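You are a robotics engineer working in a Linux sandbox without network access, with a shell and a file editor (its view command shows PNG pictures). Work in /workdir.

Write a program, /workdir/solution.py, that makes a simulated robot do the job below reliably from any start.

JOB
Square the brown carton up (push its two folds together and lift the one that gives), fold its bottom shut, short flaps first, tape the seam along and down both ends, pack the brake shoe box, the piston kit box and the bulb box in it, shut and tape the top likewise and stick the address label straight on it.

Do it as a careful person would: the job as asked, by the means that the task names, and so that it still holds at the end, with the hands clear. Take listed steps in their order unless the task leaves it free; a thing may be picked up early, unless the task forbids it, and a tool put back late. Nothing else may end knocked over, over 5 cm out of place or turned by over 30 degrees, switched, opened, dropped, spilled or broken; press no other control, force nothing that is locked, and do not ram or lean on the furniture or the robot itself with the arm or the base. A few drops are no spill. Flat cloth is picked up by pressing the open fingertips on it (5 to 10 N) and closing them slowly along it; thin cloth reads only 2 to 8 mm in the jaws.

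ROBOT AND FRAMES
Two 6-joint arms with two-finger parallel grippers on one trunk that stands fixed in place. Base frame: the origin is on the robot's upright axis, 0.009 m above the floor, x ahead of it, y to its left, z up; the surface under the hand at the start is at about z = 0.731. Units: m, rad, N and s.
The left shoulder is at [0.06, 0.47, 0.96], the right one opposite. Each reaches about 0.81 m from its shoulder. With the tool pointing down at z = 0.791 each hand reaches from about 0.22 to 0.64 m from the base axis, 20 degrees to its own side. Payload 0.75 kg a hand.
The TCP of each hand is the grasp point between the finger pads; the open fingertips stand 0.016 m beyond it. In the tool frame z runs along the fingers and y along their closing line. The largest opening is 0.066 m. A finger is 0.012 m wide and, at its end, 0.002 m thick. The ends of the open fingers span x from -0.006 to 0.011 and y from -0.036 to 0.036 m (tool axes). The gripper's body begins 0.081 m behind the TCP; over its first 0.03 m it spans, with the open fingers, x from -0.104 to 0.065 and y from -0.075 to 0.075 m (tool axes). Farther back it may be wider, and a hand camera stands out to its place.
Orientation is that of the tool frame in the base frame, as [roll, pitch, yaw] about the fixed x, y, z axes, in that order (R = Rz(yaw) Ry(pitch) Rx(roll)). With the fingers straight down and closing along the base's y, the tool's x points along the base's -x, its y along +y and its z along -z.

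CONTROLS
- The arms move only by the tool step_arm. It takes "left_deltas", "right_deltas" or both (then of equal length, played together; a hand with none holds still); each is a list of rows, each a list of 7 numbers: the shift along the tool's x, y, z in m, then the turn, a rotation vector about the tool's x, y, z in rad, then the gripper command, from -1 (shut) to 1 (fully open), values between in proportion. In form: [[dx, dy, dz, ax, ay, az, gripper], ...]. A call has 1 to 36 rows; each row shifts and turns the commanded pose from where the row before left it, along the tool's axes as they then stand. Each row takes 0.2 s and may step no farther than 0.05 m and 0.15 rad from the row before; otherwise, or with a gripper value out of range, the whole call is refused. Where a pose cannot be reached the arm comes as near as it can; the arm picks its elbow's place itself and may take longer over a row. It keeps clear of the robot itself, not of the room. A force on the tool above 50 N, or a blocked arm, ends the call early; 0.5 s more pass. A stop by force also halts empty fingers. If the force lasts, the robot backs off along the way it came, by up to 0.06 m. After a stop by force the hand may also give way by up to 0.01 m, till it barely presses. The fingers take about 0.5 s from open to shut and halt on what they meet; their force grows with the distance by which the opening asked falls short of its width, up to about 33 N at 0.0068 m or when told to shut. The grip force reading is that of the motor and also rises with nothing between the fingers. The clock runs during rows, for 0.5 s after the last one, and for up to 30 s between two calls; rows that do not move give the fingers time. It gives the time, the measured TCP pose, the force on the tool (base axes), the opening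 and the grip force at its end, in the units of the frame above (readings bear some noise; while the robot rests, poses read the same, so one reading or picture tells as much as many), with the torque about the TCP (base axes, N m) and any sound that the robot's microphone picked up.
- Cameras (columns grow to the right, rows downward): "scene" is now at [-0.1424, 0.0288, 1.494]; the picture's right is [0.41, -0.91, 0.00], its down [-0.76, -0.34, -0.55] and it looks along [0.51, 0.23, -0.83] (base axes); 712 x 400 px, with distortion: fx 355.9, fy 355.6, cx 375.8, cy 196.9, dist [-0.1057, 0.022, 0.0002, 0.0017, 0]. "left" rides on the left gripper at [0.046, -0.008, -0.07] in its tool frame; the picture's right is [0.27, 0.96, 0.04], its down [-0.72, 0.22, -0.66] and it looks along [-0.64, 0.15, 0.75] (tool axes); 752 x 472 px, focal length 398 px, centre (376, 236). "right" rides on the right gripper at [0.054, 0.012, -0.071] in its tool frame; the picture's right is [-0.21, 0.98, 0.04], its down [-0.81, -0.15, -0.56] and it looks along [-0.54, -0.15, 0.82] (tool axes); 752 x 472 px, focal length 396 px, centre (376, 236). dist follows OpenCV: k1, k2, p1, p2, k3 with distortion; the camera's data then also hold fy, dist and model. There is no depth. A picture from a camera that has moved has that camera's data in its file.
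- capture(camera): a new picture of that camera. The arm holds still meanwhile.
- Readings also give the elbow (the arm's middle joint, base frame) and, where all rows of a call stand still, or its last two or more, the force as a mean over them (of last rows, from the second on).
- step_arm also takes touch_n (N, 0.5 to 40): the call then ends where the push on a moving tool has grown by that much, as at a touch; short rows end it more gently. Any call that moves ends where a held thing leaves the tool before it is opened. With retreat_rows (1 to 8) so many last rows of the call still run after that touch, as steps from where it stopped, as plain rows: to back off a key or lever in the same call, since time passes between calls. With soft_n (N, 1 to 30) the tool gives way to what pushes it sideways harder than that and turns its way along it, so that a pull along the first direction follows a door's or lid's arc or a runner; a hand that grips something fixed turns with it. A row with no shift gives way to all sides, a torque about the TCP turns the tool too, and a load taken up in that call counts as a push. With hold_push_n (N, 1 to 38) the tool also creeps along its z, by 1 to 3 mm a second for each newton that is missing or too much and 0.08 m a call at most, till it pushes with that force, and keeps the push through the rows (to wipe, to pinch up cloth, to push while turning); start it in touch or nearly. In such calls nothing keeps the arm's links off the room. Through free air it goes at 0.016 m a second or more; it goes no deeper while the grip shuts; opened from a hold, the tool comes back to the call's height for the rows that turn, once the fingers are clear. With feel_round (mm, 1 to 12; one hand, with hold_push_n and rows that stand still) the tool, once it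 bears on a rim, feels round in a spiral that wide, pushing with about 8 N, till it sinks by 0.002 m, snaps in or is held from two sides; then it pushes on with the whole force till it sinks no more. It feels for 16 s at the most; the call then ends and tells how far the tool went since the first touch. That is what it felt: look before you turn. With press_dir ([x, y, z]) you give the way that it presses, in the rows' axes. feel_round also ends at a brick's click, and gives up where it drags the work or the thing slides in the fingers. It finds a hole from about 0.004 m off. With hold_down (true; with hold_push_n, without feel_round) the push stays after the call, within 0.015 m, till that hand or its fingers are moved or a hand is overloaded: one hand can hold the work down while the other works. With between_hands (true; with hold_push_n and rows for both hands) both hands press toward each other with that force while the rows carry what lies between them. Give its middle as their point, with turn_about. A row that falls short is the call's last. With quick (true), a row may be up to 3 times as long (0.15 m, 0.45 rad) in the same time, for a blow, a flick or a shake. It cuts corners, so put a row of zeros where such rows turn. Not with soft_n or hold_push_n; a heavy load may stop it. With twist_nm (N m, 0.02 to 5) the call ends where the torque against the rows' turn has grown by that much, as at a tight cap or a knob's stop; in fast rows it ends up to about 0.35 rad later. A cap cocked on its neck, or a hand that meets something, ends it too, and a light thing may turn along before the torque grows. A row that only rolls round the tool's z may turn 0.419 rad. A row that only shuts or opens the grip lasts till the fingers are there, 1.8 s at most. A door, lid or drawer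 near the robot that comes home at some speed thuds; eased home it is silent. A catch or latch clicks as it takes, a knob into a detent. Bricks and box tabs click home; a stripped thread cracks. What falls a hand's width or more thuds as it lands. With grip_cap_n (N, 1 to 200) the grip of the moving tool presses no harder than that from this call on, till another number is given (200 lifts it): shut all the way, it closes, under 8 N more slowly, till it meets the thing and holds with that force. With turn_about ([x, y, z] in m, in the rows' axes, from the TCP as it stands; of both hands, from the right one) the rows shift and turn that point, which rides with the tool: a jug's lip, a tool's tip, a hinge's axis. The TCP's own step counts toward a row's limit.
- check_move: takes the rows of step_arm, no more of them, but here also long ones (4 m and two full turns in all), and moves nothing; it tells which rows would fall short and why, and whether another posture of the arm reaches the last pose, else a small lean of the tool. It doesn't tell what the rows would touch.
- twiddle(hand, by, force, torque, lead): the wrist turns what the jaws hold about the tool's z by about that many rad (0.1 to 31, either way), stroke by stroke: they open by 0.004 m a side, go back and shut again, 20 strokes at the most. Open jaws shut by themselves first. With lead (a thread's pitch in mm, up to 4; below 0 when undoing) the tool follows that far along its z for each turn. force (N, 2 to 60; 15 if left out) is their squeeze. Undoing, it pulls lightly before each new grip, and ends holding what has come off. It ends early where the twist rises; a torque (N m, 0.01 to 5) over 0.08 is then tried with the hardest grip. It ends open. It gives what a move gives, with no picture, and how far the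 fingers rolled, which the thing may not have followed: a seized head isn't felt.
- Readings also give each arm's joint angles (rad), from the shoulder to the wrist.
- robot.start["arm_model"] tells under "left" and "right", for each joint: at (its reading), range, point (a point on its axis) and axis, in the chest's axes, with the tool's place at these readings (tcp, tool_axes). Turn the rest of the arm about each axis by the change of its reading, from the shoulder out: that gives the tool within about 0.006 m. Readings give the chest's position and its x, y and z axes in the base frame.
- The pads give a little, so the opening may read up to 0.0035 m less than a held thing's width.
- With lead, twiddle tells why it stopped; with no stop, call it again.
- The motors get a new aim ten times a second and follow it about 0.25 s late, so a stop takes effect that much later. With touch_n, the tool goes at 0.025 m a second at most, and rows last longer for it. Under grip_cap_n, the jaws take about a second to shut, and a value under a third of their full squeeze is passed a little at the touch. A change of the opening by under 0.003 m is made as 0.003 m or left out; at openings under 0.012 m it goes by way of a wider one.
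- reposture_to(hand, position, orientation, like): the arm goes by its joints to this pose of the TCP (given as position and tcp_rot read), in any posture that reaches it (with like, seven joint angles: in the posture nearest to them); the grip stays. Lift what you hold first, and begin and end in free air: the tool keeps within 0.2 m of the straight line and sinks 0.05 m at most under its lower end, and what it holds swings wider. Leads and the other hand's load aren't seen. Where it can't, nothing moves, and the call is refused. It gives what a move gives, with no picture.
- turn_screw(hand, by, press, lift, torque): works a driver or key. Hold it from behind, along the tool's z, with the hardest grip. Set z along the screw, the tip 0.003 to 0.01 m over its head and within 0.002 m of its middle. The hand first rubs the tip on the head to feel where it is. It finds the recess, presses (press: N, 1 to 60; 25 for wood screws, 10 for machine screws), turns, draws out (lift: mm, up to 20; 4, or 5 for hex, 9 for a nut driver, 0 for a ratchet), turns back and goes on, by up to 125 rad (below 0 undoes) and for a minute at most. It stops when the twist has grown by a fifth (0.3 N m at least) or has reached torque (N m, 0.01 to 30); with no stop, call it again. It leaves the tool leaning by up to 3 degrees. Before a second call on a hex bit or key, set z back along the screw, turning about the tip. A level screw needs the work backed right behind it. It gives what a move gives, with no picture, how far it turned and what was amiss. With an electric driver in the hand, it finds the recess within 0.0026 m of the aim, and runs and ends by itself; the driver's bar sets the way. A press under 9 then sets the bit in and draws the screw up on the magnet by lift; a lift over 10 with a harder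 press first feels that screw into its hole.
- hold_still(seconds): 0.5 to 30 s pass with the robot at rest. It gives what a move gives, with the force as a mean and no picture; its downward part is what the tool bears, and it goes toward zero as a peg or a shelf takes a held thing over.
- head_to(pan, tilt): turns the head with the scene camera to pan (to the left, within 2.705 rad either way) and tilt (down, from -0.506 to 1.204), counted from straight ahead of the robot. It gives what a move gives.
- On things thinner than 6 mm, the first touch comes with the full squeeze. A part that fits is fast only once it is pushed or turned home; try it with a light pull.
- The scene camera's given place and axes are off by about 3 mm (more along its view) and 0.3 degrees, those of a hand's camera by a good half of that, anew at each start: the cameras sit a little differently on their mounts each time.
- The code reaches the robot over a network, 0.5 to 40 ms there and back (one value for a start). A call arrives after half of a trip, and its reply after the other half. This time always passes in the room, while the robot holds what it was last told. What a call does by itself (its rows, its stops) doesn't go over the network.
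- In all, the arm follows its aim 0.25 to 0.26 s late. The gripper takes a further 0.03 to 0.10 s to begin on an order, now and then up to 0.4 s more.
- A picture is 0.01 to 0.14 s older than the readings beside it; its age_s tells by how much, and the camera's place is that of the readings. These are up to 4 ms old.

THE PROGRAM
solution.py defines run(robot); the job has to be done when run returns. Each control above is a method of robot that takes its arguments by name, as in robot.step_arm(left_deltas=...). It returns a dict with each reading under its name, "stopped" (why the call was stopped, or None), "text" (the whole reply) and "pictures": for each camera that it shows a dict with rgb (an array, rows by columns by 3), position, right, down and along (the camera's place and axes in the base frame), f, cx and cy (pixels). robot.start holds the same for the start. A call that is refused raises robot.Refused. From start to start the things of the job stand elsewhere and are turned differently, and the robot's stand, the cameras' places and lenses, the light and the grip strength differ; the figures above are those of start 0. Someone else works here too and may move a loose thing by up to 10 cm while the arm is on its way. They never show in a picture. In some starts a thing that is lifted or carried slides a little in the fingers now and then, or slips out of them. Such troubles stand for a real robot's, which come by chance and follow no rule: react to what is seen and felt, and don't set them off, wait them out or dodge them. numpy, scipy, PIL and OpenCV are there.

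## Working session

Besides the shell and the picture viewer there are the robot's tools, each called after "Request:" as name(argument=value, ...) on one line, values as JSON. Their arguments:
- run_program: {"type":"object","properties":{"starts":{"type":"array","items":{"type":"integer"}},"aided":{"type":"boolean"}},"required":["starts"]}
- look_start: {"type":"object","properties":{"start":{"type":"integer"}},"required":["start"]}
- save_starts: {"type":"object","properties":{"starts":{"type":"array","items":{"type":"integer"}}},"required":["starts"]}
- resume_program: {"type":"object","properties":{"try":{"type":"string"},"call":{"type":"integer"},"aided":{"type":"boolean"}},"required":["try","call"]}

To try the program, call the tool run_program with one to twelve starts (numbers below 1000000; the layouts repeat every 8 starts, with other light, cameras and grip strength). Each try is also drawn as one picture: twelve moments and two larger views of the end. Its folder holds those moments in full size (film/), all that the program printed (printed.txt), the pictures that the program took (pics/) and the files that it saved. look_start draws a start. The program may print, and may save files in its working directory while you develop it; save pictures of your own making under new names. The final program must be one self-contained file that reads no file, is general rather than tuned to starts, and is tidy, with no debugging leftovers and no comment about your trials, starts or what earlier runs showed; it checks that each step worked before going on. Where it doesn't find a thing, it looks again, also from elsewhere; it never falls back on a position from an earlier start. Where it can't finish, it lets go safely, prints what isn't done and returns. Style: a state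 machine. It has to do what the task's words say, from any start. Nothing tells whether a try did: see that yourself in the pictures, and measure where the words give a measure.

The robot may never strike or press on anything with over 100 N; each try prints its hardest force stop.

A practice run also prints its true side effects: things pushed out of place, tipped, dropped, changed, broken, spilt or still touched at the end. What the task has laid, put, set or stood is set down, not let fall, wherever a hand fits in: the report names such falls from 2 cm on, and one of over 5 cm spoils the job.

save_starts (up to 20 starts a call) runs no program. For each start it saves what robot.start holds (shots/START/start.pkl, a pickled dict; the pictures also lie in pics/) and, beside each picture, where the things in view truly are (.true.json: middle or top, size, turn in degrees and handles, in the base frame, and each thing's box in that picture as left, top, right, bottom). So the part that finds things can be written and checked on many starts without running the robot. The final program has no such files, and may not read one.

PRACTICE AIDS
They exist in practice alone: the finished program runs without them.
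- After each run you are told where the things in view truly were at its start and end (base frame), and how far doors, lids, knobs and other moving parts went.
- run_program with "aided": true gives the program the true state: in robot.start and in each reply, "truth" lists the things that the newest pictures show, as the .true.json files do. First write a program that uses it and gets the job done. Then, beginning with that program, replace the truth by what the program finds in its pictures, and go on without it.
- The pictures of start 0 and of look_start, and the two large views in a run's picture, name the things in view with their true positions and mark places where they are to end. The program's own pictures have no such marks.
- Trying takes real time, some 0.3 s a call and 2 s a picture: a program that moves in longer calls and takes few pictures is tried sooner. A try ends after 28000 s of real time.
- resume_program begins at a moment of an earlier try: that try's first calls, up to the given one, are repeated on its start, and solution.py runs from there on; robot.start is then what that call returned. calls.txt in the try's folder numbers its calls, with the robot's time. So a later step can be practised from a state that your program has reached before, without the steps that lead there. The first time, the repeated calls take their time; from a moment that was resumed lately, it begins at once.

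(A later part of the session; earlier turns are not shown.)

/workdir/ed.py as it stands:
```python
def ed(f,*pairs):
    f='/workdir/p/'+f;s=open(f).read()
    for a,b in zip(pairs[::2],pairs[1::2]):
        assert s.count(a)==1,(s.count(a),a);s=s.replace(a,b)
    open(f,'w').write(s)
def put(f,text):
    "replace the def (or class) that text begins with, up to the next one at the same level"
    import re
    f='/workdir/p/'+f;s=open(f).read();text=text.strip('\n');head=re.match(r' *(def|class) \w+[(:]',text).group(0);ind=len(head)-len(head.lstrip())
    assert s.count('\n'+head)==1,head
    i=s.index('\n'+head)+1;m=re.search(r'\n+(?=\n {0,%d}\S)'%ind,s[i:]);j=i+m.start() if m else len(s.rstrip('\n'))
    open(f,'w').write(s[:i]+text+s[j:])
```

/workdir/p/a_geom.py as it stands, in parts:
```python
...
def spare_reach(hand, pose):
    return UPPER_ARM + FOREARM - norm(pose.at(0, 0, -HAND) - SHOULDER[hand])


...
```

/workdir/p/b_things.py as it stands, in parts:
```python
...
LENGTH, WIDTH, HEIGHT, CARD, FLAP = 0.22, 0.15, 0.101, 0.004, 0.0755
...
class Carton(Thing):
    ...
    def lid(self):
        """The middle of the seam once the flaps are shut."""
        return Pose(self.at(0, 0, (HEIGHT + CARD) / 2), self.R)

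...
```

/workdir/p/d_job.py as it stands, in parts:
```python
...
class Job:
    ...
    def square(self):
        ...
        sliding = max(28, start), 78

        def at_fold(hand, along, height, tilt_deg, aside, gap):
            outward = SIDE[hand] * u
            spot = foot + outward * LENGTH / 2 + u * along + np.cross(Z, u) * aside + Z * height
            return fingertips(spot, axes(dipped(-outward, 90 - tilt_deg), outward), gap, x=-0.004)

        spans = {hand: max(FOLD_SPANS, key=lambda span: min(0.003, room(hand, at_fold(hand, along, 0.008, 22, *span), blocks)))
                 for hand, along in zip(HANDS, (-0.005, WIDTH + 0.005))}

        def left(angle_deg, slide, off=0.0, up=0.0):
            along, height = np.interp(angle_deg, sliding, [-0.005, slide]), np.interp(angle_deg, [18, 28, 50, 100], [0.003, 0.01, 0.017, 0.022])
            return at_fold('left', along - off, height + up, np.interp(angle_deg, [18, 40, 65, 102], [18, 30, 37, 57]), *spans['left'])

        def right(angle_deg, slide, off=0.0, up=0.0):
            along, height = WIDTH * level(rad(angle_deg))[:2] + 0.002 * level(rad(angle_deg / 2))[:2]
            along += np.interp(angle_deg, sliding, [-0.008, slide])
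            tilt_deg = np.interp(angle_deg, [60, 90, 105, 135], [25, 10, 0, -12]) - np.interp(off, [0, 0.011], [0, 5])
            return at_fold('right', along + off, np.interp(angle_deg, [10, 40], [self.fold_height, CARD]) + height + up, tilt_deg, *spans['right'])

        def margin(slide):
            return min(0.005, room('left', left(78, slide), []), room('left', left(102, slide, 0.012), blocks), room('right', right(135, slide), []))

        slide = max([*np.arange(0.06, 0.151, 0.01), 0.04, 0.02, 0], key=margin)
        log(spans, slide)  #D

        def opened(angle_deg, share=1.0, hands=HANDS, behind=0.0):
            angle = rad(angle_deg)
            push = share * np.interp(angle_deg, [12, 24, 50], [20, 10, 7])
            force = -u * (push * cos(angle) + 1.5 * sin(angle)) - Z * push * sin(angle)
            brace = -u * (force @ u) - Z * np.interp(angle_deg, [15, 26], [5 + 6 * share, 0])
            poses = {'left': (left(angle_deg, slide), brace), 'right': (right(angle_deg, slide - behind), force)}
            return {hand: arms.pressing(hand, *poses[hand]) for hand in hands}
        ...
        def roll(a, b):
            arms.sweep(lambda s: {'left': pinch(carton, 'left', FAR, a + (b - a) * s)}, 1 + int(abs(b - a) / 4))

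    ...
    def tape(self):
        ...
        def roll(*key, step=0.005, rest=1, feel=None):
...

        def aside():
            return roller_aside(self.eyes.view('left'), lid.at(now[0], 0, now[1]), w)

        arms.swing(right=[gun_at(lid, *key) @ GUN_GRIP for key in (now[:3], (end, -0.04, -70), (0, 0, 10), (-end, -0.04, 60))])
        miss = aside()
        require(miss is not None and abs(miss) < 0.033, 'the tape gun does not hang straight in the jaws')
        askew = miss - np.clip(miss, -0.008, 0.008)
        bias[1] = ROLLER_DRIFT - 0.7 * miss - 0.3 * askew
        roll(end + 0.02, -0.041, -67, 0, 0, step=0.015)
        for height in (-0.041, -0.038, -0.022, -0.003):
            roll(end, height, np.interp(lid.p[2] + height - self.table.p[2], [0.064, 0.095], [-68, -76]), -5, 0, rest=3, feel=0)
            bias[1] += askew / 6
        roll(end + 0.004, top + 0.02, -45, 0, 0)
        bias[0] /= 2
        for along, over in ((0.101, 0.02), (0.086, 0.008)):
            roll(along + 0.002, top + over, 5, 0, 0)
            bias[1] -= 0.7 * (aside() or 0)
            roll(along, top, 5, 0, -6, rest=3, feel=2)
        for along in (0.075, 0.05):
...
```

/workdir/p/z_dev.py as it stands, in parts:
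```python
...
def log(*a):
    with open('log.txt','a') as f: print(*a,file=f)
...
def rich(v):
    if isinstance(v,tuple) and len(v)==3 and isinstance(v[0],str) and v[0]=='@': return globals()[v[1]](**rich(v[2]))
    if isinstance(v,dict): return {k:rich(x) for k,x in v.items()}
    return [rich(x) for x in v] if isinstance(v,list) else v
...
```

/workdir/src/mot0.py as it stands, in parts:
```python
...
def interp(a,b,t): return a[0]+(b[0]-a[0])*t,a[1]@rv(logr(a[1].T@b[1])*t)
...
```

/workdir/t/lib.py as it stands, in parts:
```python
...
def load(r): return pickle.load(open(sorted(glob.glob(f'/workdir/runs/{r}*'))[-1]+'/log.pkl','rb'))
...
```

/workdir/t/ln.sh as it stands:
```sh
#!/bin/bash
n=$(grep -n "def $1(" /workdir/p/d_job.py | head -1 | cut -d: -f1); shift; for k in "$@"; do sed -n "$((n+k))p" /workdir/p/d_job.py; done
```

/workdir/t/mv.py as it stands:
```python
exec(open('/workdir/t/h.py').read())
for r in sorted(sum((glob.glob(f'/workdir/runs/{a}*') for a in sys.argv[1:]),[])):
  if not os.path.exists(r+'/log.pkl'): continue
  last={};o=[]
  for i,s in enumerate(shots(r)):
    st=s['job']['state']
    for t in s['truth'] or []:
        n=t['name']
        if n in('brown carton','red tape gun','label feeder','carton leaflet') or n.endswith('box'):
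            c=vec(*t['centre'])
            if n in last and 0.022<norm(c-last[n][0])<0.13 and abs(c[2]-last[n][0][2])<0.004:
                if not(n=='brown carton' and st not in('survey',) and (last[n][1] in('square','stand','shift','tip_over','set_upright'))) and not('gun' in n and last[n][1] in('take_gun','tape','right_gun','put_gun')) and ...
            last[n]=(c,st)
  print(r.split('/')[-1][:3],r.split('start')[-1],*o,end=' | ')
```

```bash
cd /workdir && export OPENBLAS_NUM_THREADS=1; cat > /tmp/e.py <<'E'
from ed import *
ed('d_job.py',"roll(end + 0.02, -0.041, -67,","roll(end + 0.02, -0.041, first_lean(-0.041),",
"np.interp(lid.p[2] + height - self.table.p[2], [0.064, 0.095], [-68, -76])","first_lean(height)",
"""        def aside():
""","""        def first_lean(height):
            \"\"\"As steep as leaves the tape roll clear of the table.\"\"\"
            return np.interp(lid.p[2] + height - self.table.p[2], [0.064, 0.101], [-59, -76])

        def aside():
""",
"""        def left(angle_deg, slide, off=0.0, up=0.0):
""","""        first_tilt = max(range(18, 33, 2), key=lambda tilt_deg: min(0.018, spare_reach('left', at_fold('left', 0, 0, tilt_deg, *spans['left']))))

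        def left(angle_deg, slide, off=0.0, up=0.0):
""","[18, 40, 65, 102], [18, 30, 37, 57]","[18, 40, 65, 102], [first_tilt, max(30, first_tilt), 37, 57]","log(spans, slide)","log(spans, slide, first_tilt)")
s=open('p/d_job.py').read().replace("(-0.005, WIDTH + 0.005))}\n\n","(-0.005, WIDTH + 0.005))}\n");open('p/d_job.py','w').write(s)
E
python3 - < /tmp/e.py; (timeout 560 python3 t/dry3.py 01 -s tape,square,tip_over,set_upright > /tmp/d1 2>&1 & timeout 560 python3 t/dry3.py 67 -s tape,square,tip_over,set_upright > /tmp/d2 2>&1; wait); grep -h -v "tape:" /tmp/d1 /tmp/d2 | cut -c1-200; ./mk2 -t 4 -q
```

```text
L0 t=999 views 18 (395,-115,-62) (380,-53,-86) (300,-60,-80) (418,-130,-61)
  square: r.f-gun 1@48, l.q2 4@60, r.cam-gun 3@48, l.cam-bul 4@64
  tip_over: r.q5 2@20, l.wrist-deck 9@24
  tape^: r.GUN-l.rail 5@65, r.ROLLER-l.f 10@55, r.GUN-l.cam 3@63, r.rail-deck 8@61
L1 t=1018 views 20 (409,-105,-59) (380,-80,-86) (333,-40,-90) (418,-100,-57)
  square: r.cam-gun 3@48, l.q6 -2@62, l.jump -12@65, r.reach 4@67
  tip_over: r.q5 -1@20
  tape^: r.GUN-l.rail 5@65, r.ROLLER-l.f 10@55, r.GUN-l.cam 3@63
L6 t=1024 views 16 (395,-115,-62) (380,-80,-86) (317,-40,-80) (418,-130,-61)
  square: l.reach 8@40, l.q2 -0@60, r.cam-gun 3@48, l.cam-bra 2@64, l.cam-bul 1@64
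  tip_over: r.q5 1@20
  tape^: r.GUN-leaf 7@35, r.GUN-l.rail 5@65, r.ROLLER-l.f 10@55, r.GUN-l.cam 5@63
L7 t=1012 views 16 (395,-115,-62) (380,-80,-86) (300,-80,-90) (418,-130,-61)
  square: l.q2 1@60, r.f-gun 7@48, l.cam-pis 1@64
  tip_over: r.q5 1@20
  set_upright: l.cam-bra 5@34
  tape^: r.GUN-leaf 8@35, r.GUN-l.rail 5@65, r.ROLLER-l.f 10@55, r.GUN-l.cam 3@63, r.rail-deck 9@61
```

Request:
run_program(starts=[48,50,51,52,53,55], aided=true)

```text
start 48: the program ran to its end; ended at 810 s after 416 calls; force stops 0; side effects: the hand isn't clear of pa bulb; picture: runs/125_start48/film.png
truly, at the start (base frame, m): brake shoe box middle [0.369, 0.165, 0.751], turned -101.0 degrees; brown carton inside top [0.407, -0.068, 0.81], turned -102.0 degrees; piston kit box middle [0.481, 0.194, 0.752], turned -119.0 degrees; bulb box middle [0.538, 0.12, 0.749], turned -104.0 degrees; address label middle [0.648, 0.125, 0.806], turned -102.0 degrees; brown carton back bottom flap middle [0.333, -0.205, 0.742], turned to 0.0 degrees (shut 90.0, open 0.0); brown carton front bottom flap middle [0.364, -0.059, 0.733], turned to 0.0 degrees (shut 90.0, open 0.0); brown carton left bottom flap middle [0.375, -0.025, 0.74], turned to 0.0 degrees (shut 90.0, open 0.0); label feeder middle [0.674, 0.12, 0.769], turned -102.0 degrees; brown carton back wall middle [0.42, -0.224, 0.742], turned to 178.0 degrees (shut 90.0, open 0.0); brown carton left wall middle [0.459, -0.043, 0.74], turned to 2.0 degrees (shut 90.0, open 0.0); brown carton back top flap middle [0.506, -0.243, 0.742], turned to 0.0 degrees (shut 90.0, open 0.0); brown carton left top flap middle [0.542, -0.061, 0.74], turned to 0.0 degrees (shut 90.0, open 0.0); brown carton front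 top flap middle [0.538, -0.096, 0.733], turned to 0.0 degrees (shut 90.0, open 0.0)
truly, at the end (base frame, m): brown carton middle [0.394, -0.047, 0.783], turned -81.0 degrees; brake shoe box middle [0.346, -0.121, 0.758], turned 9.0 degrees; piston kit box middle [0.341, 0.007, 0.759], turned 12.0 degrees; bulb box middle [0.609, 0.167, 0.749], turned -100.0 degrees; address label middle [0.685, 0.116, 0.806], turned -106.0 degrees; label feeder middle [0.71, 0.109, 0.769], turned -106.0 degrees; brown carton right top flap middle [0.336, -0.171, 0.868], turned to 0.0 degrees (shut 90.0, open 0.0); brown carton front top flap middle [0.394, -0.047, 0.872], turned to -0.6 degrees (shut 90.0, open 0.0); brown carton left wall middle [0.3, 0.05, 0.783], turned to 89.6 degrees (shut 90.0, open 0.0); brown carton left top flap middle [0.3, 0.05, 0.868], turned to -0.0 degrees (shut 90.0, open 0.0); brown carton front bottom flap middle [0.356, -0.054, 0.733], turned to 90.2 degrees (shut 90.0, open 0.0); brown carton left bottom flap middle [0.306, 0.013, 0.737], turned to 89.9 degrees (shut 90.0, open 0.0); brown carton right wall middle [0.336, -0.171, 0.783], turned to 89.6 degrees (shut 90.0, open 0.0); brown carton back top flap middle [0.243, -0.073, 0.872], turned to 0.5 degrees (shut 90.0, open 0.0); carton leaflet middle [0.722, -0.213, 0.864], turned -102.0 degrees; red tape gun middle [0.401, -0.49, 0.76], turned -70.0 degrees
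truly, parts that move: brown carton back bottom flap turns from 90 (shut) to 0 (open) degrees: 0 at the start, -0.3 to 90.3 on the way, 90.2 at the end; brown carton front bottom flap turns from 90 (shut) to 0 (open) degrees: 0 at the start, 0 to 90.3 on the way, 90.2 at the end; brown carton left bottom flap turns from 90 (shut) to 0 (open) degrees: 0 at the start, 0 to 129.2 on the way, 89.9 at the end; brown carton back wall turns from 90 (shut) to 0 (open) degrees: 178 at the start, 45 to 178 on the way, 90.4 at the end; brown carton left wall turns from 90 (shut) to 0 (open) degrees: 2 at the start, 2 to 135 on the way, 89.6 at the end; brown carton back top flap turns from 90 (shut) to 0 (open) degrees: 0 at the start, -2 to 1.7 on the way, 0.5 at the end; brown carton left top flap turns from 90 (shut) to 0 (open) degrees: 0 at the start, 0 to 0 on the way, -0 at the end; brown carton front top flap turns from 90 (shut) to 0 (open) degrees: 0 at the start, -1.2 to 3.1 on the way, -0.6 at the end
pick_box: the bulb box has moved
pick_box: the jaws have missed the bulb box
pick_box: the jaws have missed the bulb box
pick_box: the jaws have missed the bulb box
pick_box: the jaws have missed the bulb box

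start 50: the program ran to its end; ended at 1183 s after 581 calls; force stops 0; side effects: none; picture: runs/125_start50/film.png
truly, at the start (base frame, m): brown carton middle [0.442, -0.044, 0.735], turned -92.0 degrees; brake shoe box middle [0.481, 0.22, 0.755], turned -77.0 degrees; brown carton inside top [0.398, -0.042, 0.812], turned -92.0 degrees; piston kit box middle [0.571, 0.183, 0.756], turned -102.0 degrees; bulb box middle [0.65, 0.227, 0.753], turned -93.0 degrees; address label middle [0.742, 0.218, 0.809], turned -97.0 degrees; brown carton front bottom flap middle [0.353, -0.04, 0.735], turned to 0.0 degrees (shut 90.0, open 0.0); brown carton left bottom flap middle [0.359, -0.005, 0.742], turned to 0.0 degrees (shut 90.0, open 0.0); brown carton back bottom flap middle [0.347, -0.19, 0.744], turned to 0.0 degrees (shut 90.0, open 0.0); brown carton left wall middle [0.444, -0.009, 0.742], turned to 2.0 degrees (shut 90.0, open 0.0); brown carton back wall middle [0.436, -0.194, 0.744], turned to 178.0 degrees (shut 90.0, open 0.0); brown carton left top flap middle [0.528, -0.013, 0.742], turned to 0.0 degrees (shut 90.0, open 0.0); brown carton front top flap middle [0.531, -0.048, 0.735], turned to 0.0 degrees (shut 90.0, open 0.0); brown carton back top flap middle [0.524, -0.198, 0.744], turned to 0.0 degrees (shut 90.0, open 0.0); label feeder middle [0.767, 0.215, 0.771], turned -97.0 degrees
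truly, at the end (base frame, m): brown carton middle [0.488, -0.085, 0.786], turned -59.0 degrees; address label middle [0.422, -0.127, 0.838], turned -149.0 degrees; brown carton back top flap middle [0.391, -0.147, 0.836], turned to 90.2 degrees (shut 90.0, open 0.0); brown carton right top flap middle [0.46, -0.19, 0.833], turned to 90.0 degrees (shut 90.0, open 0.0); brown carton back wall middle [0.358, -0.167, 0.786], turned to 91.7 degrees (shut 90.0, open 0.0); brown carton right wall middle [0.48, -0.222, 0.786], turned to 88.3 degrees (shut 90.0, open 0.0); brown carton front top flap middle [0.455, -0.104, 0.836], turned to 90.3 degrees (shut 90.0, open 0.0); brown carton left top flap middle [0.386, -0.062, 0.833], turned to 90.0 degrees (shut 90.0, open 0.0); red tape gun middle [0.531, -0.431, 0.762], turned -30.0 degrees
truly, parts that move: brown carton front bottom flap turns from 90 (shut) to 0 (open) degrees: 0 at the start, 0 to 90.3 on the way, 90 at the end; brown carton left bottom flap turns from 90 (shut) to 0 (open) degrees: 0 at the start, 0 to 129.2 on the way, 89.8 at the end; brown carton back bottom flap turns from 90 (shut) to 0 (open) degrees: 0 at the start, 0 to 90.3 on the way, 90 at the end; brown carton left wall turns from 90 (shut) to 0 (open) degrees: 2 at the start, 2 to 135 on the way, 88.3 at the end; brown carton back wall turns from 90 (shut) to 0 (open) degrees: 178 at the start, 45 to 178 on the way, 91.7 at the end; brown carton left top flap turns from 90 (shut) to 0 (open) degrees: 0 at the start, 0 to 121.9 on the way, 90 at the end; brown carton front top flap turns from 90 (shut) to 0 (open) degrees: 0 at the start, -0.7 to 90.3 on the way, 90.3 at the end; brown carton back top flap turns from 90 (shut) to 0 (open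) degrees: 0 at the start, -2.4 to 90.3 on the way, 90.2 at the end
pick_box: the brake shoe box has moved

start 51: the program ran to its end; ended at 1413 s after 698 calls; force stops 0; side effects: pa carton back top is still touched; pa carton front top is still touched; pa gun is still touched; picture: runs/125_start51/film.png
truly, at the start (base frame, m): brown carton middle [0.428, 0.043, 0.735], turned -87.0 degrees; brake shoe box middle [0.302, 0.265, 0.755], turned -77.0 degrees; brown carton inside top [0.383, 0.041, 0.811], turned -87.0 degrees; piston kit box middle [0.388, 0.317, 0.757], turned -77.0 degrees; bulb box middle [0.465, 0.276, 0.753], turned -92.0 degrees; address label middle [0.573, 0.283, 0.808], turned -82.0 degrees; brown carton front bottom flap middle [0.339, 0.038, 0.735], turned to 0.0 degrees (shut 90.0, open 0.0); brown carton left bottom flap middle [0.341, 0.074, 0.741], turned to 0.0 degrees (shut 90.0, open 0.0); brown carton left wall middle [0.426, 0.078, 0.741], turned to 2.0 degrees (shut 90.0, open 0.0); brown carton back bottom flap middle [0.348, -0.111, 0.744], turned to 0.0 degrees (shut 90.0, open 0.0); brown carton back wall middle [0.436, -0.106, 0.744], turned to 178.0 degrees (shut 90.0, open 0.0); brown carton left top flap middle [0.511, 0.083, 0.741], turned to 0.0 degrees (shut 90.0, open 0.0); brown carton front top flap middle [0.516, 0.049, 0.735], turned to 0.0 degrees (shut 90.0, open 0.0); brown carton back top flap middle [0.525, -0.101, 0.744], turned to 0.0 degrees (shut 90.0, open 0.0); carton leaflet middle [0.701, -0.019, 0.866], turned -90.0 degrees; label feeder middle [0.598, 0.287, 0.77], turned -82.0 degrees
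truly, at the end (base frame, m): brown carton middle [0.47, -0.049, 0.785], turned -57.0 degrees; address label middle [0.573, 0.283, 0.808], turned -82.0 degrees; brown carton left top flap middle [0.366, -0.029, 0.832], turned to 90.0 degrees (shut 90.0, open 0.0); brown carton front top flap middle [0.438, -0.07, 0.836], turned to 90.3 degrees (shut 90.0, open 0.0); brown carton back top flap middle [0.374, -0.112, 0.836], turned to 90.3 degrees (shut 90.0, open 0.0); brown carton left wall middle [0.345, 0.003, 0.785], turned to 89.4 degrees (shut 90.0, open 0.0); red tape gun middle [0.563, -0.312, 0.964], turned 105.0 degrees; brown carton back wall middle [0.342, -0.133, 0.785], turned to 90.6 degrees (shut 90.0, open 0.0); brown carton right top flap middle [0.445, -0.153, 0.832], turned to 90.0 degrees (shut 90.0, open 0.0); carton leaflet middle [0.701, -0.019, 0.866], turned -90.0 degrees; label feeder middle [0.598, 0.287, 0.77], turned -82.0 degrees
truly, parts that move: brown carton front bottom flap turns from 90 (shut) to 0 (open) degrees: 0 at the start, 0 to 90.3 on the way, 90 at the end; brown carton left bottom flap turns from 90 (shut) to 0 (open) degrees: 0 at the start, 0 to 131.4 on the way, 89.7 at the end; brown carton left wall turns from 90 (shut) to 0 (open) degrees: 2 at the start, 2 to 135 on the way, 89.4 at the end; brown carton back bottom flap turns from 90 (shut) to 0 (open) degrees: 0 at the start, 0 to 90.3 on the way, 90 at the end; brown carton back wall turns from 90 (shut) to 0 (open) degrees: 178 at the start, 45 to 178 on the way, 90.6 at the end; brown carton left top flap turns from 90 (shut) to 0 (open) degrees: 0 at the start, 0 to 121.8 on the way, 90 at the end; brown carton front top flap turns from 90 (shut) to 0 (open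) degrees: 0 at the start, -1 to 90.3 on the way, 90.3 at the end; brown carton back top flap turns from 90 (shut) to 0 (open) degrees: 0 at the start, -1.4 to 90.3 on the way, 90.3 at the end
pick_box: stopped in row 10 (left hand): the held thing left the tool; the commanded pose is now the measured one
pick_box: stopped in row 9 (left hand): the held thing left the tool; the commanded pose is now the measured one
check_tape: the tape does not run along the whole seam and down both ends
check_tape: the tape does not run along the whole seam and down both ends
tape: the tape gun does not hang straight in the jaws

start 52: the program ran to its end; ended at 1288 s after 637 calls; force stops 0; side effects: none; picture: runs/125_start52/film.png
truly, at the start (base frame, m): brown carton middle [0.413, -0.099, 0.747], turned -83.0 degrees; brake shoe box middle [0.404, 0.141, 0.767], turned -93.0 degrees; brown carton inside top [0.369, -0.105, 0.824], turned -83.0 degrees; piston kit box middle [0.57, 0.072, 0.769], turned 48.0 degrees; bulb box middle [0.506, 0.172, 0.765], turned 95.0 degrees; address label middle [0.685, 0.166, 0.82], turned -104.0 degrees; brown carton front bottom flap middle [0.325, -0.11, 0.747], turned to 0.0 degrees (shut 90.0, open 0.0); brown carton left bottom flap middle [0.324, -0.075, 0.754], turned to 0.0 degrees (shut 90.0, open 0.0); brown carton left wall middle [0.408, -0.064, 0.754], turned to 2.0 degrees (shut 90.0, open 0.0); brown carton back bottom flap middle [0.344, -0.259, 0.756], turned to 0.0 degrees (shut 90.0, open 0.0); brown carton back wall middle [0.432, -0.248, 0.756], turned to 178.0 degrees (shut 90.0, open 0.0); brown carton left top flap middle [0.493, -0.053, 0.754], turned to 0.0 degrees (shut 90.0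, open 0.0); brown carton front top flap middle [0.501, -0.088, 0.747], turned to 0.0 degrees (shut 90.0, open 0.0); brown carton back top flap middle [0.52, -0.236, 0.756], turned to 0.0 degrees (shut 90.0, open 0.0); red tape gun middle [0.388, -0.441, 0.774], turned -45.0 degrees; carton leaflet middle [0.744, -0.19, 0.878], turned -105.0 degrees
truly, at the end (base frame, m): brown carton middle [0.357, -0.152, 0.872], turned -52.0 degrees; brake shoe box middle [0.404, 0.141, 0.767], turned -93.0 degrees; brown carton inside top [0.418, -0.105, 0.916], turned -52.0 degrees; piston kit box middle [0.57, 0.072, 0.769], turned 48.0 degrees; bulb box middle [0.506, 0.172, 0.765], turned 95.0 degrees; address label middle [0.685, 0.166, 0.82], turned -104.0 degrees; brown carton front bottom flap middle [0.387, -0.128, 0.922], turned to 90.2 degrees (shut 90.0, open 0.0); brown carton right wall middle [0.486, -0.193, 0.872], turned to 89.8 degrees (shut 90.0, open 0.0); brown carton back bottom flap middle [0.448, -0.081, 0.922], turned to 90.3 degrees (shut 90.0, open 0.0); brown carton left bottom flap middle [0.373, -0.047, 0.919], turned to 90.0 degrees (shut 90.0, open 0.0); red tape gun middle [0.391, -0.446, 0.774], turned -48.0 degrees; brown carton front top flap middle [0.358, -0.151, 0.783], turned to 1.3 degrees (shut 90.0, open 0.0); brown carton right top flap middle [0.486, -0.194, 0.787], turned to 0.0 degrees (shut 90.0, open 0.0); brown carton back wall middle [0.479, -0.058, 0.872], turned to 90.2 degrees (shut 90.0, open 0.0); brown carton left wall middle [0.35, -0.016, 0.872], turned to 89.8 degrees (shut 90.0, open 0.0)
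truly, parts that move: brown carton front bottom flap turns from 90 (shut) to 0 (open) degrees: 0 at the start, -0.9 to 90.3 on the way, 90.2 at the end; brown carton left bottom flap turns from 90 (shut) to 0 (open) degrees: 0 at the start, 0 to 128.3 on the way, 90 at the end; brown carton left wall turns from 90 (shut) to 0 (open) degrees: 2 at the start, 2 to 135 on the way, 89.8 at the end; brown carton back bottom flap turns from 90 (shut) to 0 (open) degrees: 0 at the start, -1.5 to 90.3 on the way, 90.3 at the end; brown carton back wall turns from 90 (shut) to 0 (open) degrees: 178 at the start, 45 to 178 on the way, 90.2 at the end; brown carton left top flap turns from 90 (shut) to 0 (open) degrees: 0 at the start, 0 to 0 on the way, -0 at the end; brown carton front top flap turns from 90 (shut) to 0 (open) degrees: 0 at the start, -0.5 to 8.1 on the way, 1.3 at the end; brown carton back top flap turns from 90 (shut) to 0 (open) degrees: 0 at the start, -2.8 to 3.1 on the way, 1.6 at the end
check_tape: the tape does not run along the whole seam and down both ends
check_tape: the tape does not run along the whole seam and down both ends
check_tape: the tape does not run along the whole seam and down both ends
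check_tape: the tape does not run along the whole seam and down both ends
check_tape: the tape does not run along the whole seam and down both ends

start 53: the program ran to its end; ended at 1167 s after 566 calls; force stops 0; side effects: none; picture: runs/125_start53/film.png
truly, at the start (base frame, m): brown carton middle [0.446, -0.056, 0.748], turned -101.0 degrees; brake shoe box middle [0.664, 0.099, 0.766], turned 97.0 degrees; brown carton inside top [0.402, -0.047, 0.825], turned -101.0 degrees; piston kit box middle [0.432, 0.139, 0.768], turned 97.0 degrees; bulb box middle [0.569, 0.195, 0.764], turned -89.0 degrees; address label middle [0.741, 0.217, 0.822], turned -128.0 degrees; brown carton back bottom flap middle [0.329, -0.185, 0.757], turned to 0.0 degrees (shut 90.0, open 0.0); brown carton back wall middle [0.416, -0.203, 0.757], turned to 178.0 degrees (shut 90.0, open 0.0); brown carton front bottom flap middle [0.359, -0.038, 0.748], turned to 0.0 degrees (shut 90.0, open 0.0); brown carton left bottom flap middle [0.369, -0.005, 0.755], turned to 0.0 degrees (shut 90.0, open 0.0); brown carton left wall middle [0.453, -0.022, 0.755], turned to 2.0 degrees (shut 90.0, open 0.0); brown carton back top flap middle [0.503, -0.22, 0.757], turned to 0.0 degrees (shut 90.0, open 0.0); brown carton front top flap middle [0.533, -0.074, 0.748], turned to 0.0 degrees (shut 90.0, open 0.0); brown carton left top flap middle [0.536, -0.038, 0.755], turned to 0.0 degrees (shut 90.0, open 0.0); red tape gun middle [0.481, -0.432, 0.776], turned 28.0 degrees
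truly, at the end (base frame, m): address label middle [0.423, -0.111, 0.851], turned -144.0 degrees; brown carton back top flap middle [0.394, -0.133, 0.849], turned to 90.2 degrees (shut 90.0, open 0.0); brown carton right top flap middle [0.467, -0.17, 0.846], turned to 90.0 degrees (shut 90.0, open 0.0); brown carton back wall middle [0.362, -0.155, 0.799], turned to 90.5 degrees (shut 90.0, open 0.0); brown carton right wall middle [0.489, -0.201, 0.799], turned to 89.5 degrees (shut 90.0, open 0.0); red tape gun middle [0.479, -0.442, 0.776], turned 26.0 degrees; brown carton front top flap middle [0.456, -0.087, 0.849], turned to 90.3 degrees (shut 90.0, open 0.0); brown carton left top flap middle [0.382, -0.05, 0.846], turned to 90.0 degrees (shut 90.0, open 0.0)
truly, parts that move: brown carton back bottom flap turns from 90 (shut) to 0 (open) degrees: 0 at the start, -1.3 to 90.3 on the way, 90 at the end; brown carton back wall turns from 90 (shut) to 0 (open) degrees: 178 at the start, 45 to 178 on the way, 90.5 at the end; brown carton front bottom flap turns from 90 (shut) to 0 (open) degrees: 0 at the start, 0 to 90.3 on the way, 90 at the end; brown carton left bottom flap turns from 90 (shut) to 0 (open) degrees: 0 at the start, 0 to 130.8 on the way, 89.8 at the end; brown carton left wall turns from 90 (shut) to 0 (open) degrees: 2 at the start, 2 to 135 on the way, 89.5 at the end; brown carton back top flap turns from 90 (shut) to 0 (open) degrees: 0 at the start, -1.8 to 90.3 on the way, 90.2 at the end; brown carton front top flap turns from 90 (shut) to 0 (open) degrees: 0 at the start, -1.1 to 90.3 on the way, 90.3 at the end; brown carton left top flap turns from 90 (shut) to 0 (open) degrees: 0 at the start, 0 to 121.7 on the way, 90 at the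 end

start 55: the program ran to its end; ended at 1128 s after 559 calls; force stops 0; side effects: pa bulb broken; picture: runs/125_start55/film.png
truly, at the start (base frame, m): brown carton middle [0.45, -0.101, 0.735], turned -104.0 degrees; brake shoe box middle [0.383, 0.111, 0.753], turned -89.0 degrees; brown carton inside top [0.406, -0.091, 0.812], turned -104.0 degrees; piston kit box middle [0.535, 0.115, 0.755], turned 61.0 degrees; bulb box middle [0.459, 0.134, 0.751], turned 67.0 degrees; address label middle [0.654, 0.095, 0.808], turned -104.0 degrees; brown carton front bottom flap middle [0.363, -0.08, 0.735], turned to 0.0 degrees (shut 90.0, open 0.0); brown carton left bottom flap middle [0.376, -0.047, 0.742], turned to 0.0 degrees (shut 90.0, open 0.0); brown carton back bottom flap middle [0.327, -0.225, 0.744], turned to 0.0 degrees (shut 90.0, open 0.0); brown carton left wall middle [0.458, -0.067, 0.742], turned to 2.0 degrees (shut 90.0, open 0.0); brown carton back wall middle [0.413, -0.247, 0.744], turned to 178.0 degrees (shut 90.0, open 0.0); brown carton left top flap middle [0.54, -0.088, 0.742], turned to 0.0 degrees (shut 90.0, open 0.0); brown carton front top flap middle [0.536, -0.123, 0.735], turned to 0.0 degrees (shut 90.0, open 0.0); brown carton back top flap middle [0.499, -0.269, 0.744], turned to 0.0 degrees (shut 90.0, open 0.0); label feeder middle [0.679, 0.088, 0.771], turned -104.0 degrees; carton leaflet middle [0.716, -0.246, 0.866], turned -104.0 degrees
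truly, at the end (base frame, m): address label middle [0.424, -0.128, 0.838], turned -149.0 degrees; brown carton back top flap middle [0.393, -0.15, 0.836], turned to 90.2 degrees (shut 90.0, open 0.0); brown carton right top flap middle [0.463, -0.192, 0.832], turned to 89.9 degrees (shut 90.0, open 0.0); brown carton back wall middle [0.36, -0.169, 0.785], turned to 90.5 degrees (shut 90.0, open 0.0); brown carton right wall middle [0.483, -0.225, 0.785], turned to 89.5 degrees (shut 90.0, open 0.0); brown carton front top flap middle [0.458, -0.109, 0.836], turned to 90.1 degrees (shut 90.0, open 0.0); brown carton left top flap middle [0.388, -0.066, 0.832], turned to 89.9 degrees (shut 90.0, open 0.0); red tape gun middle [0.414, -0.514, 0.762], turned -113.0 degrees
truly, parts that move: brown carton front bottom flap turns from 90 (shut) to 0 (open) degrees: 0 at the start, 0 to 90.3 on the way, 90 at the end; brown carton left bottom flap turns from 90 (shut) to 0 (open) degrees: 0 at the start, 0 to 129.1 on the way, 89.7 at the end; brown carton back bottom flap turns from 90 (shut) to 0 (open) degrees: 0 at the start, -0.1 to 90.3 on the way, 90 at the end; brown carton left wall turns from 90 (shut) to 0 (open) degrees: 2 at the start, 2 to 135 on the way, 89.5 at the end; brown carton back wall turns from 90 (shut) to 0 (open) degrees: 178 at the start, 45 to 178 on the way, 90.5 at the end; brown carton left top flap turns from 90 (shut) to 0 (open) degrees: 0 at the start, -0.1 to 121.9 on the way, 89.9 at the end; brown carton front top flap turns from 90 (shut) to 0 (open) degrees: 0 at the start, -1.3 to 90.3 on the way, 90.1 at the end; brown carton back top flap turns from 90 (shut) to 0 (open) degrees: 0 at the start, -1.3 to 90.3 on the way, 90.2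 at the end
```

```bash
cd /workdir && ./LS 125; python3 t/mv.py 125
```

```text
125_start48: == 30 recover call 416 t=810
140:  [81] TROUBLE the bulb box has moved |
149:  [85] TROUBLE the jaws have missed the bulb box |
158:  [89] TROUBLE the jaws have missed the bulb box |
167:  [93] TROUBLE the jaws have missed the bulb box |
176:  [97] TROUBLE the jaws have missed the bulb box |
125_start50: == 43 done call 581 t=1183
106:  [64] TROUBLE the brake shoe box has moved |
125_start51: == 54 recover call 698 t=1413
109:  STOP 298 stopped in row 10 (left hand): the held thing left the tool; the commanded pose is now the measured one
110:  [66] TROUBLE stopped in row 10 (left hand): the held thing left the tool; the commanded pose is now the measured one |
139:  STOP 344 stopped in row 9 (left hand): the held thing left the tool; the commanded pose is now the measured one
140:  [81] TROUBLE stopped in row 9 (left hand): the held thing left the tool; the commanded pose is now the measured one |
235:  [122] TROUBLE the tape does not run along the whole seam and down both ends |
272:  [139] TROUBLE the tape does not run along the whole seam and down both ends |
293:  [147] TROUBLE the tape gun does not hang straight in the jaws r(585,-332,1038) lag(1,1,3) F(2,0,0) w20 |
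125_start52: == 51 recover call 637 t=1288
84:  [52] TROUBLE the tape does not run along the whole seam and down both ends |
121:  [69] TROUBLE the tape does not run along the whole seam and down both ends |
158:  [86] TROUBLE the tape does not run along the whole seam and down both ends |
195:  [103] TROUBLE the tape does not run along the whole seam and down both ends |
233:  [120] TROUBLE the tape does not run along the whole seam and down both ends |
125_start53: == 41 done call 566 t=1167
125_start55: == 41 done call 559 t=1128
125:  [71] grip | crack
125 48 brown[26]survey>square(-18,-64) | 125 50 | 125 51 | 125 52 | 125 53 | 125 55 red t[24]square>square(2,-24) | 
```

```bash
cd /workdir; for s in 52 51; do grep -h "^  tape\|^  roll\|aside\| end " runs/125_start$s/log.txt | sed -E 's/^  tape (([0-9]+,){6}).*/top \1/; s/1[2-4][0-9],-?[0-9]+>/ >/g; s/ 0\.[0-9]+$//; s/  aside//' | tr '\n' ' ' | sed 's/  roll/\nroll/g' | cut -c1-560 | head -4; echo; done; sed -n 126,150p runs/125_start48/log.txt | sed -E 's/ [lr]\(.*\|/ |/' | cut -c1-120; sed -n 116,127p runs/125_start55/log.txt | sed -E 's/ F\([^)]*\)//g' | cut -c1-150
```

```text
 8  0  -1  -4  -5  -4   [48] end l(417,8,936) lag(-2,5,-36) F(2,1,27) w0 r(249,168,945) lag(10,-3,1) F(-2,4,0) w21 | 78 
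roll  >0,-2,-3  >-3,-3,-2r  >-2,-1,-3  >-4,-3,-5  >-6,-2,-7  >-6,-1,2 103,32>-3,-1,1 101,12>-3,-1,0sr 88,20>-3,-1,2 86,12>-1,-1,-2r 75,12>3,2,-3 50,12>2,8,-2r 0,12>2,12,-2r -60,12>3,16,-2rr -103,12>2,17,-2r -107,14>-4,14,-4 - >-5,13,-6 - >-4,15,-6 - >5,18,1 - >10,17,1 - >13,15,-3! - >16,12,-4! - >17,16,5! top 42,43,43,42,42,42,   tape 100,99,99,99,99   tape 103,101,101,100,100  7  -1  -1  -3  -6  -3   [65] end l(419,9,935) lag(-2,6,-35) F(1,1,27) w0 r(251,170,945) lag(10,-4,2) F(-2,4,0) w20 | 78 
roll  >-1,-1,-3  >-1,-2,-1r  >-3,-1,-3  >-4,-2,-5  >-6,-2,-6!r  >-6,0,0 103,32>-4,-1,-1 101,12>-2,-1,-2sr 88,20>-3,1,1 86,12>-2,-1,-2r 75,12>3,3,-3 50,12>2,9,-2r 0,12>2,13,-2r -60,12>3,15,-3rr -103,12>2,17,-3r -107,14>-5,16,-5 - >-6,13,-7 - >-4,16,-4 - >6,18,0 - >10,17,1 - >14,15,-3r - >15,12,-5! - >17,16,4! top 43,43,43,42,42,43,   tape 58,60,60,58,59   tape 104,101,93,75,75  8  1  1  -4  -8  -5   [82] end l(421,9,936) lag(-2,6,-36) F(6,-3,27) w0 r(253,170,945) lag(9,-4,1) F(-1,6,0) w20 | 78 
roll  >0,-1,-3  >-1,-2,-2r  >-3,-2,-3  >-4,-2,-6  >-6,-2,-7  >-5,0,3 103,32>-3,-1,1 101,12>-2,-2,-1sr 88,20>-4,0,1 86,12>-1,-2,-1r 75,12>2,0,-2 50,12>3,7,-2r 0,12>2,13,-3r -60,12>4,14,-3rr -103,12>3,17,-3rr -107,14>-4,15,-5 - >-5,15,-6 - >-5,17,-4 - >6,19,0 - >10,18,0 - >14,16,-3sr - >15,13,-3! - >18,16,6! top 43,43,42,42,43,42,   tape 59,59,60,60,60   tape 103,101,91,73,75  7  0  -1  -3  -6  -5   [99] end l(421,9,936) lag(-2,6,-36) F(-11,9,18) w0 r(252,169,944) lag(10,-4,2) F(-2,5,0) w20 | 78 

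 7  4  2  -2  -3  -6   [50] end l(409,16,925) lag(-2,7,-36) F(-1,3,30) w0 r(235,175,935) lag(10,-3,0) F(-3,4,1) w21 | 78 
roll  >3,2,-1  >1,0,0r  >-1,0,-1  >-2,-1,-6r  >-3,-1,-7  >-3,-1,-2 103,32>-1,-1,0 101,12>1,-2,3r 88,20>-2,-2,5 86,12>1,-5,2r 75,12>5,-4,2 50,12>4,-1,1r 0,12>6,5,1r -60,12>6,7,1rr -103,12>5,9,2r -107,14>-2,8,1 - >0,8,-5 - >2,9,-2 - >7,10,0 - >9,9,0r - >10,7,-2r - >13,6,-2! - >16,10,7! top 48,47,46,46,47,46,   tape 48,49,49,50,50   tape 76,75,77,76,76  12  -7  4  -1  -2  -1   [118] end l(424,28,851) lag(-4,9,-34) F(-7,6,28) w0 r(286,165,920) lag(5,-2,1) F(-1,2,1) w21 | 60 
roll  >0,-4,-1  >-3,-7,1  >-7,-7,-2r  >-10,-6,-6!  >-9,-3,-6!r  >-7,-2,0 103,32>-5,-3,1 101,12>-4,0,-3r 88,20>-4,3,-3 86,12>-4,1,-3r 75,12>-1,2,-3 50,12>-1,1,-4r 0,12>0,5,-3r -60,12>1,8,-3rr -103,12>1,9,-3r -107,14>-5,9,-4 - >-5,7,-6 - >-3,9,-3 - >8,13,2 - >18,11,0 - >21,10,1! - >23,9,-1! - >16,11,4! top 49,47,47,48,46,47,   tape 102,101,100,100,99   tape 70,68,68,66,66  11  -3  0  -1  -3  -2   [135] end l(425,27,851) lag(-4,9,-34) F(2,2,33) w0 r(288,171,916) lag(5,-3,-1) F(-3,-8,1) w21 | 62 
roll  >1,-4,-1  >-4,-7,-3  >-6,-5,-3r  >-9,-5,-4!  >-7,-3,-5!r  >-6,-2,-1 103,32>-4,-2,-1 101,12>-1,-1,0r 88,20>-4,0,1 86,12>-3,0,0r 75,12>1,2,0 50,12>1,3,-1r 0,12>3,9,-1r -60,12>1,9,-1rr -103,12>3,12,0r -107,14>-3,11,0 - >-2,9,-5 - >-1,11,-2 - >11,11,-13 - >21,7,-23! - >22,11,-8! - >22,11,2! - >15,12,6! top 48,47,48,47,46,47,   tape 102,101,100,100,100   tape 67,66,66,65,64  35 

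  [73] lifted |
== 20 place_box call 316 t=632
  [74] look carto(318,-60,783,-80) by(0,0,0) 89,-2,2,2,0,90 0.98 | sq90 bro(394,-47,783)-81/90
  [75] look carto(319,-60,783,-80) by(0,0,0) 90,-2,1,2,2,90 0.95 | sq90 bro(394,-47,783)-81/90 confirm
  [75] over |
  [76] look carto(318,-59,783,-80) by(0,1,0) 90,-2,1,2,0,90 0.99 | sq90 bro(394,-47,783)-81/90 confirm
  [77] look carto(318,-60,783,-80) by(0,1,0) 90,-2,1,2,0,90 0.93 | sq90 bro(394,-47,783)-81/90 confirm
  [77] down |
== 21 pick_box call 328 t=660
  [78] look carto(319,-60,783,-80) by(0,0,0) 90,-2,2,1,0,90 0.98 | sq90 bro(394,-47,783)-81/90
  [79] look bulb (537,121,731,-102) by(0,0,1) 54 0.96 | sq90 bro(394,-47,783)-81/90
room 0.0015525122414823192 (1, 6, 0.036, 0.016, 65)
  [80] look bulb (540,121,731,-104) by(3,0,-1) 53 0.98 | sq90 bro(394,-47,783)-81/90 confirm
  [81] look bulb (602,156,731,-104) by(62,35,0) 51 0.92 | sq90 bro(394,-47,783)-81/90 confirm
  [81] TROUBLE the bulb box has moved |
== 22 recover call 334 t=667
== 23 pick_box call 346 t=688
  [82] look carto(319,-60,783,-80) by(0,0,0) 90,-2,2,1,5,90 0.99 | sq90 bro(394,-47,783)-81/90
  [83] look bulb (599,162,731,-100) by(59,40,4) 53 0.97 | sq90 bro(394,-47,783)-81/90
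room -0.0004970677930949893 (1, 2, np.float64(0.047449759782157895), 0.013, 80)
  [84] look bulb (602,162,731,-103) by(3,1,-3) 53 0.92 | sq90 bro(394,-47,783)-81/90 confirm
  [85] look bulb (603,162,731,-102) by(0,0,0) 52 0.95 | sq90 bro(394,-47,783)-81/90 confirm
   around |
  [85] TROUBLE the jaws have missed the bulb box |
== 24 recover call 354 t=701
  [66] down |
== 19 pick_box call 302 t=619
  [67] look carto(319,-81,784,-100) by(1,0,0) 90,0,2,2,1,90 0.90 l(331,350,1122) lag(-1,0,-2) w60 | sq90 bro(397,-93,785)-100/90
  [68] look bulb (456,132,731,67) by(-3,-1,-5) 55 0.98 | sq90 bro(397,-93,785)-100/90
  [69] look pisto(532,114,731,61) by(0,0,0) 55 0.98 | sq90 bro(397,-93,785)-100/90
room 0.010450411374571367 (1, 0, 0.036, 0.016, 65)
  [70] look bulb (458,133,731,67) by(2,1,0) 55 0.93 l(491,209,845) lag(-1,0,-1) w60 | sq90 bro(397,-93,785)-100/90 confirm
  [71] look bulb (457,132,731,67) by(-1,-1,0) 55 0.92 l(465,154,797) lag(2,-1,1) w52 | sq90 bro(397,-93,785)-100/90 confirm
   around l(460,140,767) lag(1,0,-1) w52 |
  [71] grip l(461,137,767) lag(0,2,-1) w32 | crack
  [71] lifted l(465,151,831) lag(1,0,3) w30 |
== 20 place_box call 312 t=634
```

```bash
cd /workdir && export OPENBLAS_NUM_THREADS=1; cat > t/wf.py <<'E'
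exec(open('/workdir/t/h.py').read())
# wall forces: for each tape pass, force along u and torque about w at both walls
for r in sorted(sum((glob.glob(f'/workdir/runs/{a}*') for a in sys.argv[1:]),[])):
    sv,tr=pickle.load(open(r+'/saves.pkl','rb'));res=[l for l in open(r+'/log.txt') if l.startswith('  tape')];k2=0
    for k,s in enumerate(sv[:-1]):
        if s[0]!='tape' or sv[k+1][0]!='lift_gun': continue
        J=rich(pickle.loads(sv[k+1][2])[0]);R=J['carton'].R;T=[t[3] for t in tr if s[1]<t[0]<=sv[k+1][1] and t[2]['right'][4]]
        f=lambda p:f"{p['right_force']@R[:,0]:.0f}/{100*(p['right_wrist_torque']@R[:,1]):.0f}/{p['right_gripper_width']*1e4:.0f}"
        ok=''.join('+' if max(map(int,l.split()[1].split(',')))<85 else '-' for l in res[k2:k2+3]);k2+=3
        print(r[-2:],'top' if J['upright'] else 'bot',f"g{T[0]['right_gripper_force']:.0f}",ok[2:],*map(f,T[1:6]),'|',ok[1:2],*map(f,T[-7:-1]))
E
python3 t/wf.py 125 118
```

```text
39 bot g33 + -2/-29/196 8/-41/196 10/-63/196 8/-83/196 9/-90/196 | + 9/41/196 11/35/196 -12/43/196 -16/65/196 -3/55/196 -7/63/196
39 top g33 + -5/15/196 6/-34/196 8/-59/196 8/-84/196 6/-84/196 | + 9/44/196 11/40/196 -13/39/196 -14/62/196 -14/68/196 -9/89/196
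42 bot g25 + -5/-30/189 10/-51/189 11/-73/189 9/-82/194 10/-97/196 | + 9/38/187 9/40/187 -15/67/189 -5/68/189 -3/69/189 -6/66/189
42 top g25 + -5/-29/187 10/-52/189 9/-63/189 9/-85/191 9/-86/191 | + 8/45/187 10/46/187 -9/50/187 -13/69/189 -14/74/191 -6/78/196
43 bot g27 + -6/-31/187 8/-39/187 10/-66/187 9/-77/191 6/-83/191 | + 8/41/187 9/44/187 -12/56/187 -14/69/187 -5/68/195 -5/68/199
43 top g27 + -4/-29/187 6/-41/187 9/-54/187 9/-84/187 8/-91/187 | + 9/38/187 10/48/187 -13/56/187 -15/73/191 -6/79/199 -13/76/199
44 bot g29 + -4/-38/194 9/-51/194 9/-76/194 7/-97/194 5/-89/194 | + 10/39/194 11/40/194 -15/70/194 -16/83/194 6/79/194 3/92/194
44 top g29 + -3/-27/194 7/-58/194 9/-66/194 8/-91/194 8/-96/194 | + 8/41/194 10/42/194 -14/61/194 -15/64/194 -16/75/194 -14/81/194
46 bot g33 + -4/-31/195 8/-48/195 8/-63/195 6/-79/195 6/-90/195 | + 10/42/195 11/39/195 -23/64/195 -25/77/195 4/93/195 -8/75/195
46 top g33 + -4/-30/190 8/-49/190 9/-58/190 8/-91/190 11/-98/190 | + 9/44/190 10/47/190 -11/44/190 -15/66/190 -15/81/190 -15/83/190
48 bot g22 - -6/-30/189 9/-50/189 10/-65/192 8/-76/199 8/-75/204 | + 10/47/187 12/39/187 -15/70/196 -17/67/199 -8/73/204 -6/74/208
48 bot g22 - -5/-29/189 8/-33/189 10/-63/189 9/-75/192 8/-77/198 | + 11/41/187 12/34/187 -12/48/187 -16/58/189 -4/56/195 -6/68/200
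48 bot g22 + -6/-39/175 16/-49/175 4/-63/177 9/-69/182 11/-85/182 | + 10/55/175 11/49/175 -15/88/196 -6/91/198 -7/85/199 -6/76/199
50 bot g28 + -5/-35/189 12/-36/189 9/-52/189 10/-77/189 9/-75/189 | + 10/40/189 10/39/189 -14/62/189 -17/77/189 -7/73/189 -8/70/189
50 top g28 + -4/-26/189 8/-52/189 9/-70/192 2/-100/192 1/-85/192 | + 10/41/189 8/56/192 -13/56/192 -16/72/192 -7/79/192 -8/89/195
51 bot g21 + -4/-41/186 11/-32/189 8/-56/189 10/-67/193 10/-77/200 | + 9/44/186 9/44/186 -14/59/193 -15/73/196 -6/74/200 -5/75/207
51 top g21 + -4/-28/186 8/-45/189 4/-68/191 1/-73/202 4/-77/207 | - 9/41/186 10/44/186 -13/58/189 -12/61/200 -1/66/205 -3/66/207
51 top g21 + -4/-27/186 7/-55/191 4/-75/191 -1/-63/205 3/-85/207 | - 9/41/186 10/48/189 -18/58/191 -22/74/207 -0/65/209 5/57/209
52 bot g21 - -5/-45/187 9/-45/187 10/-63/191 8/-78/196 8/-78/199 | - 8/39/186 9/47/187 -12/50/187 -13/63/193 -5/67/203 -5/71/207
52 bot g21 - -5/-40/187 9/-41/187 10/-55/187 9/-85/199 9/-81/201 | + 8/44/186 8/45/186 -12/55/187 -13/63/193 -4/64/199 -4/75/203
52 bot g21 - -4/-39/186 10/-44/187 10/-54/189 10/-80/196 9/-82/198 | + 7/39/186 9/40/186 -11/52/187 -13/64/193 -4/67/199 -5/72/204
52 bot g21 - -5/-36/187 11/-44/187 9/-62/189 10/-79/198 8/-84/203 | + 8/39/187 7/41/187 -10/47/187 -13/62/192 -4/65/201 -5/72/203
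52 bot g21 - -5/-32/187 11/-41/187 9/-56/187 10/-80/196 9/-81/199 | + 8/40/186 8/50/186 -11/50/187 -14/62/193 -3/73/203 -5/72/208
53 bot g31 + -6/-34/192 7/-34/192 11/-41/192 10/-70/192 12/-77/192 | + 9/47/187 11/36/187 -12/39/187 -16/65/187 -7/65/187 -6/70/187
53 top g31 + -5/-25/195 6/-36/195 10/-59/195 1/-88/195 1/-71/195 | + 10/47/195 11/41/195 -12/34/195 -13/60/195 -15/63/195 -15/81/195
55 bot g33 + -4/-35/195 7/-36/195 8/-52/195 11/-73/195 8/-74/195 | + 9/43/195 11/39/195 -12/41/195 -16/61/195 -8/77/195 -6/78/195
55 top g33 + -5/-19/187 8/-48/187 4/-78/187 1/-84/187 2/-63/187 | + 10/37/187 6/53/187 -10/42/187 -16/71/187 -15/76/187 -15/92/187
```

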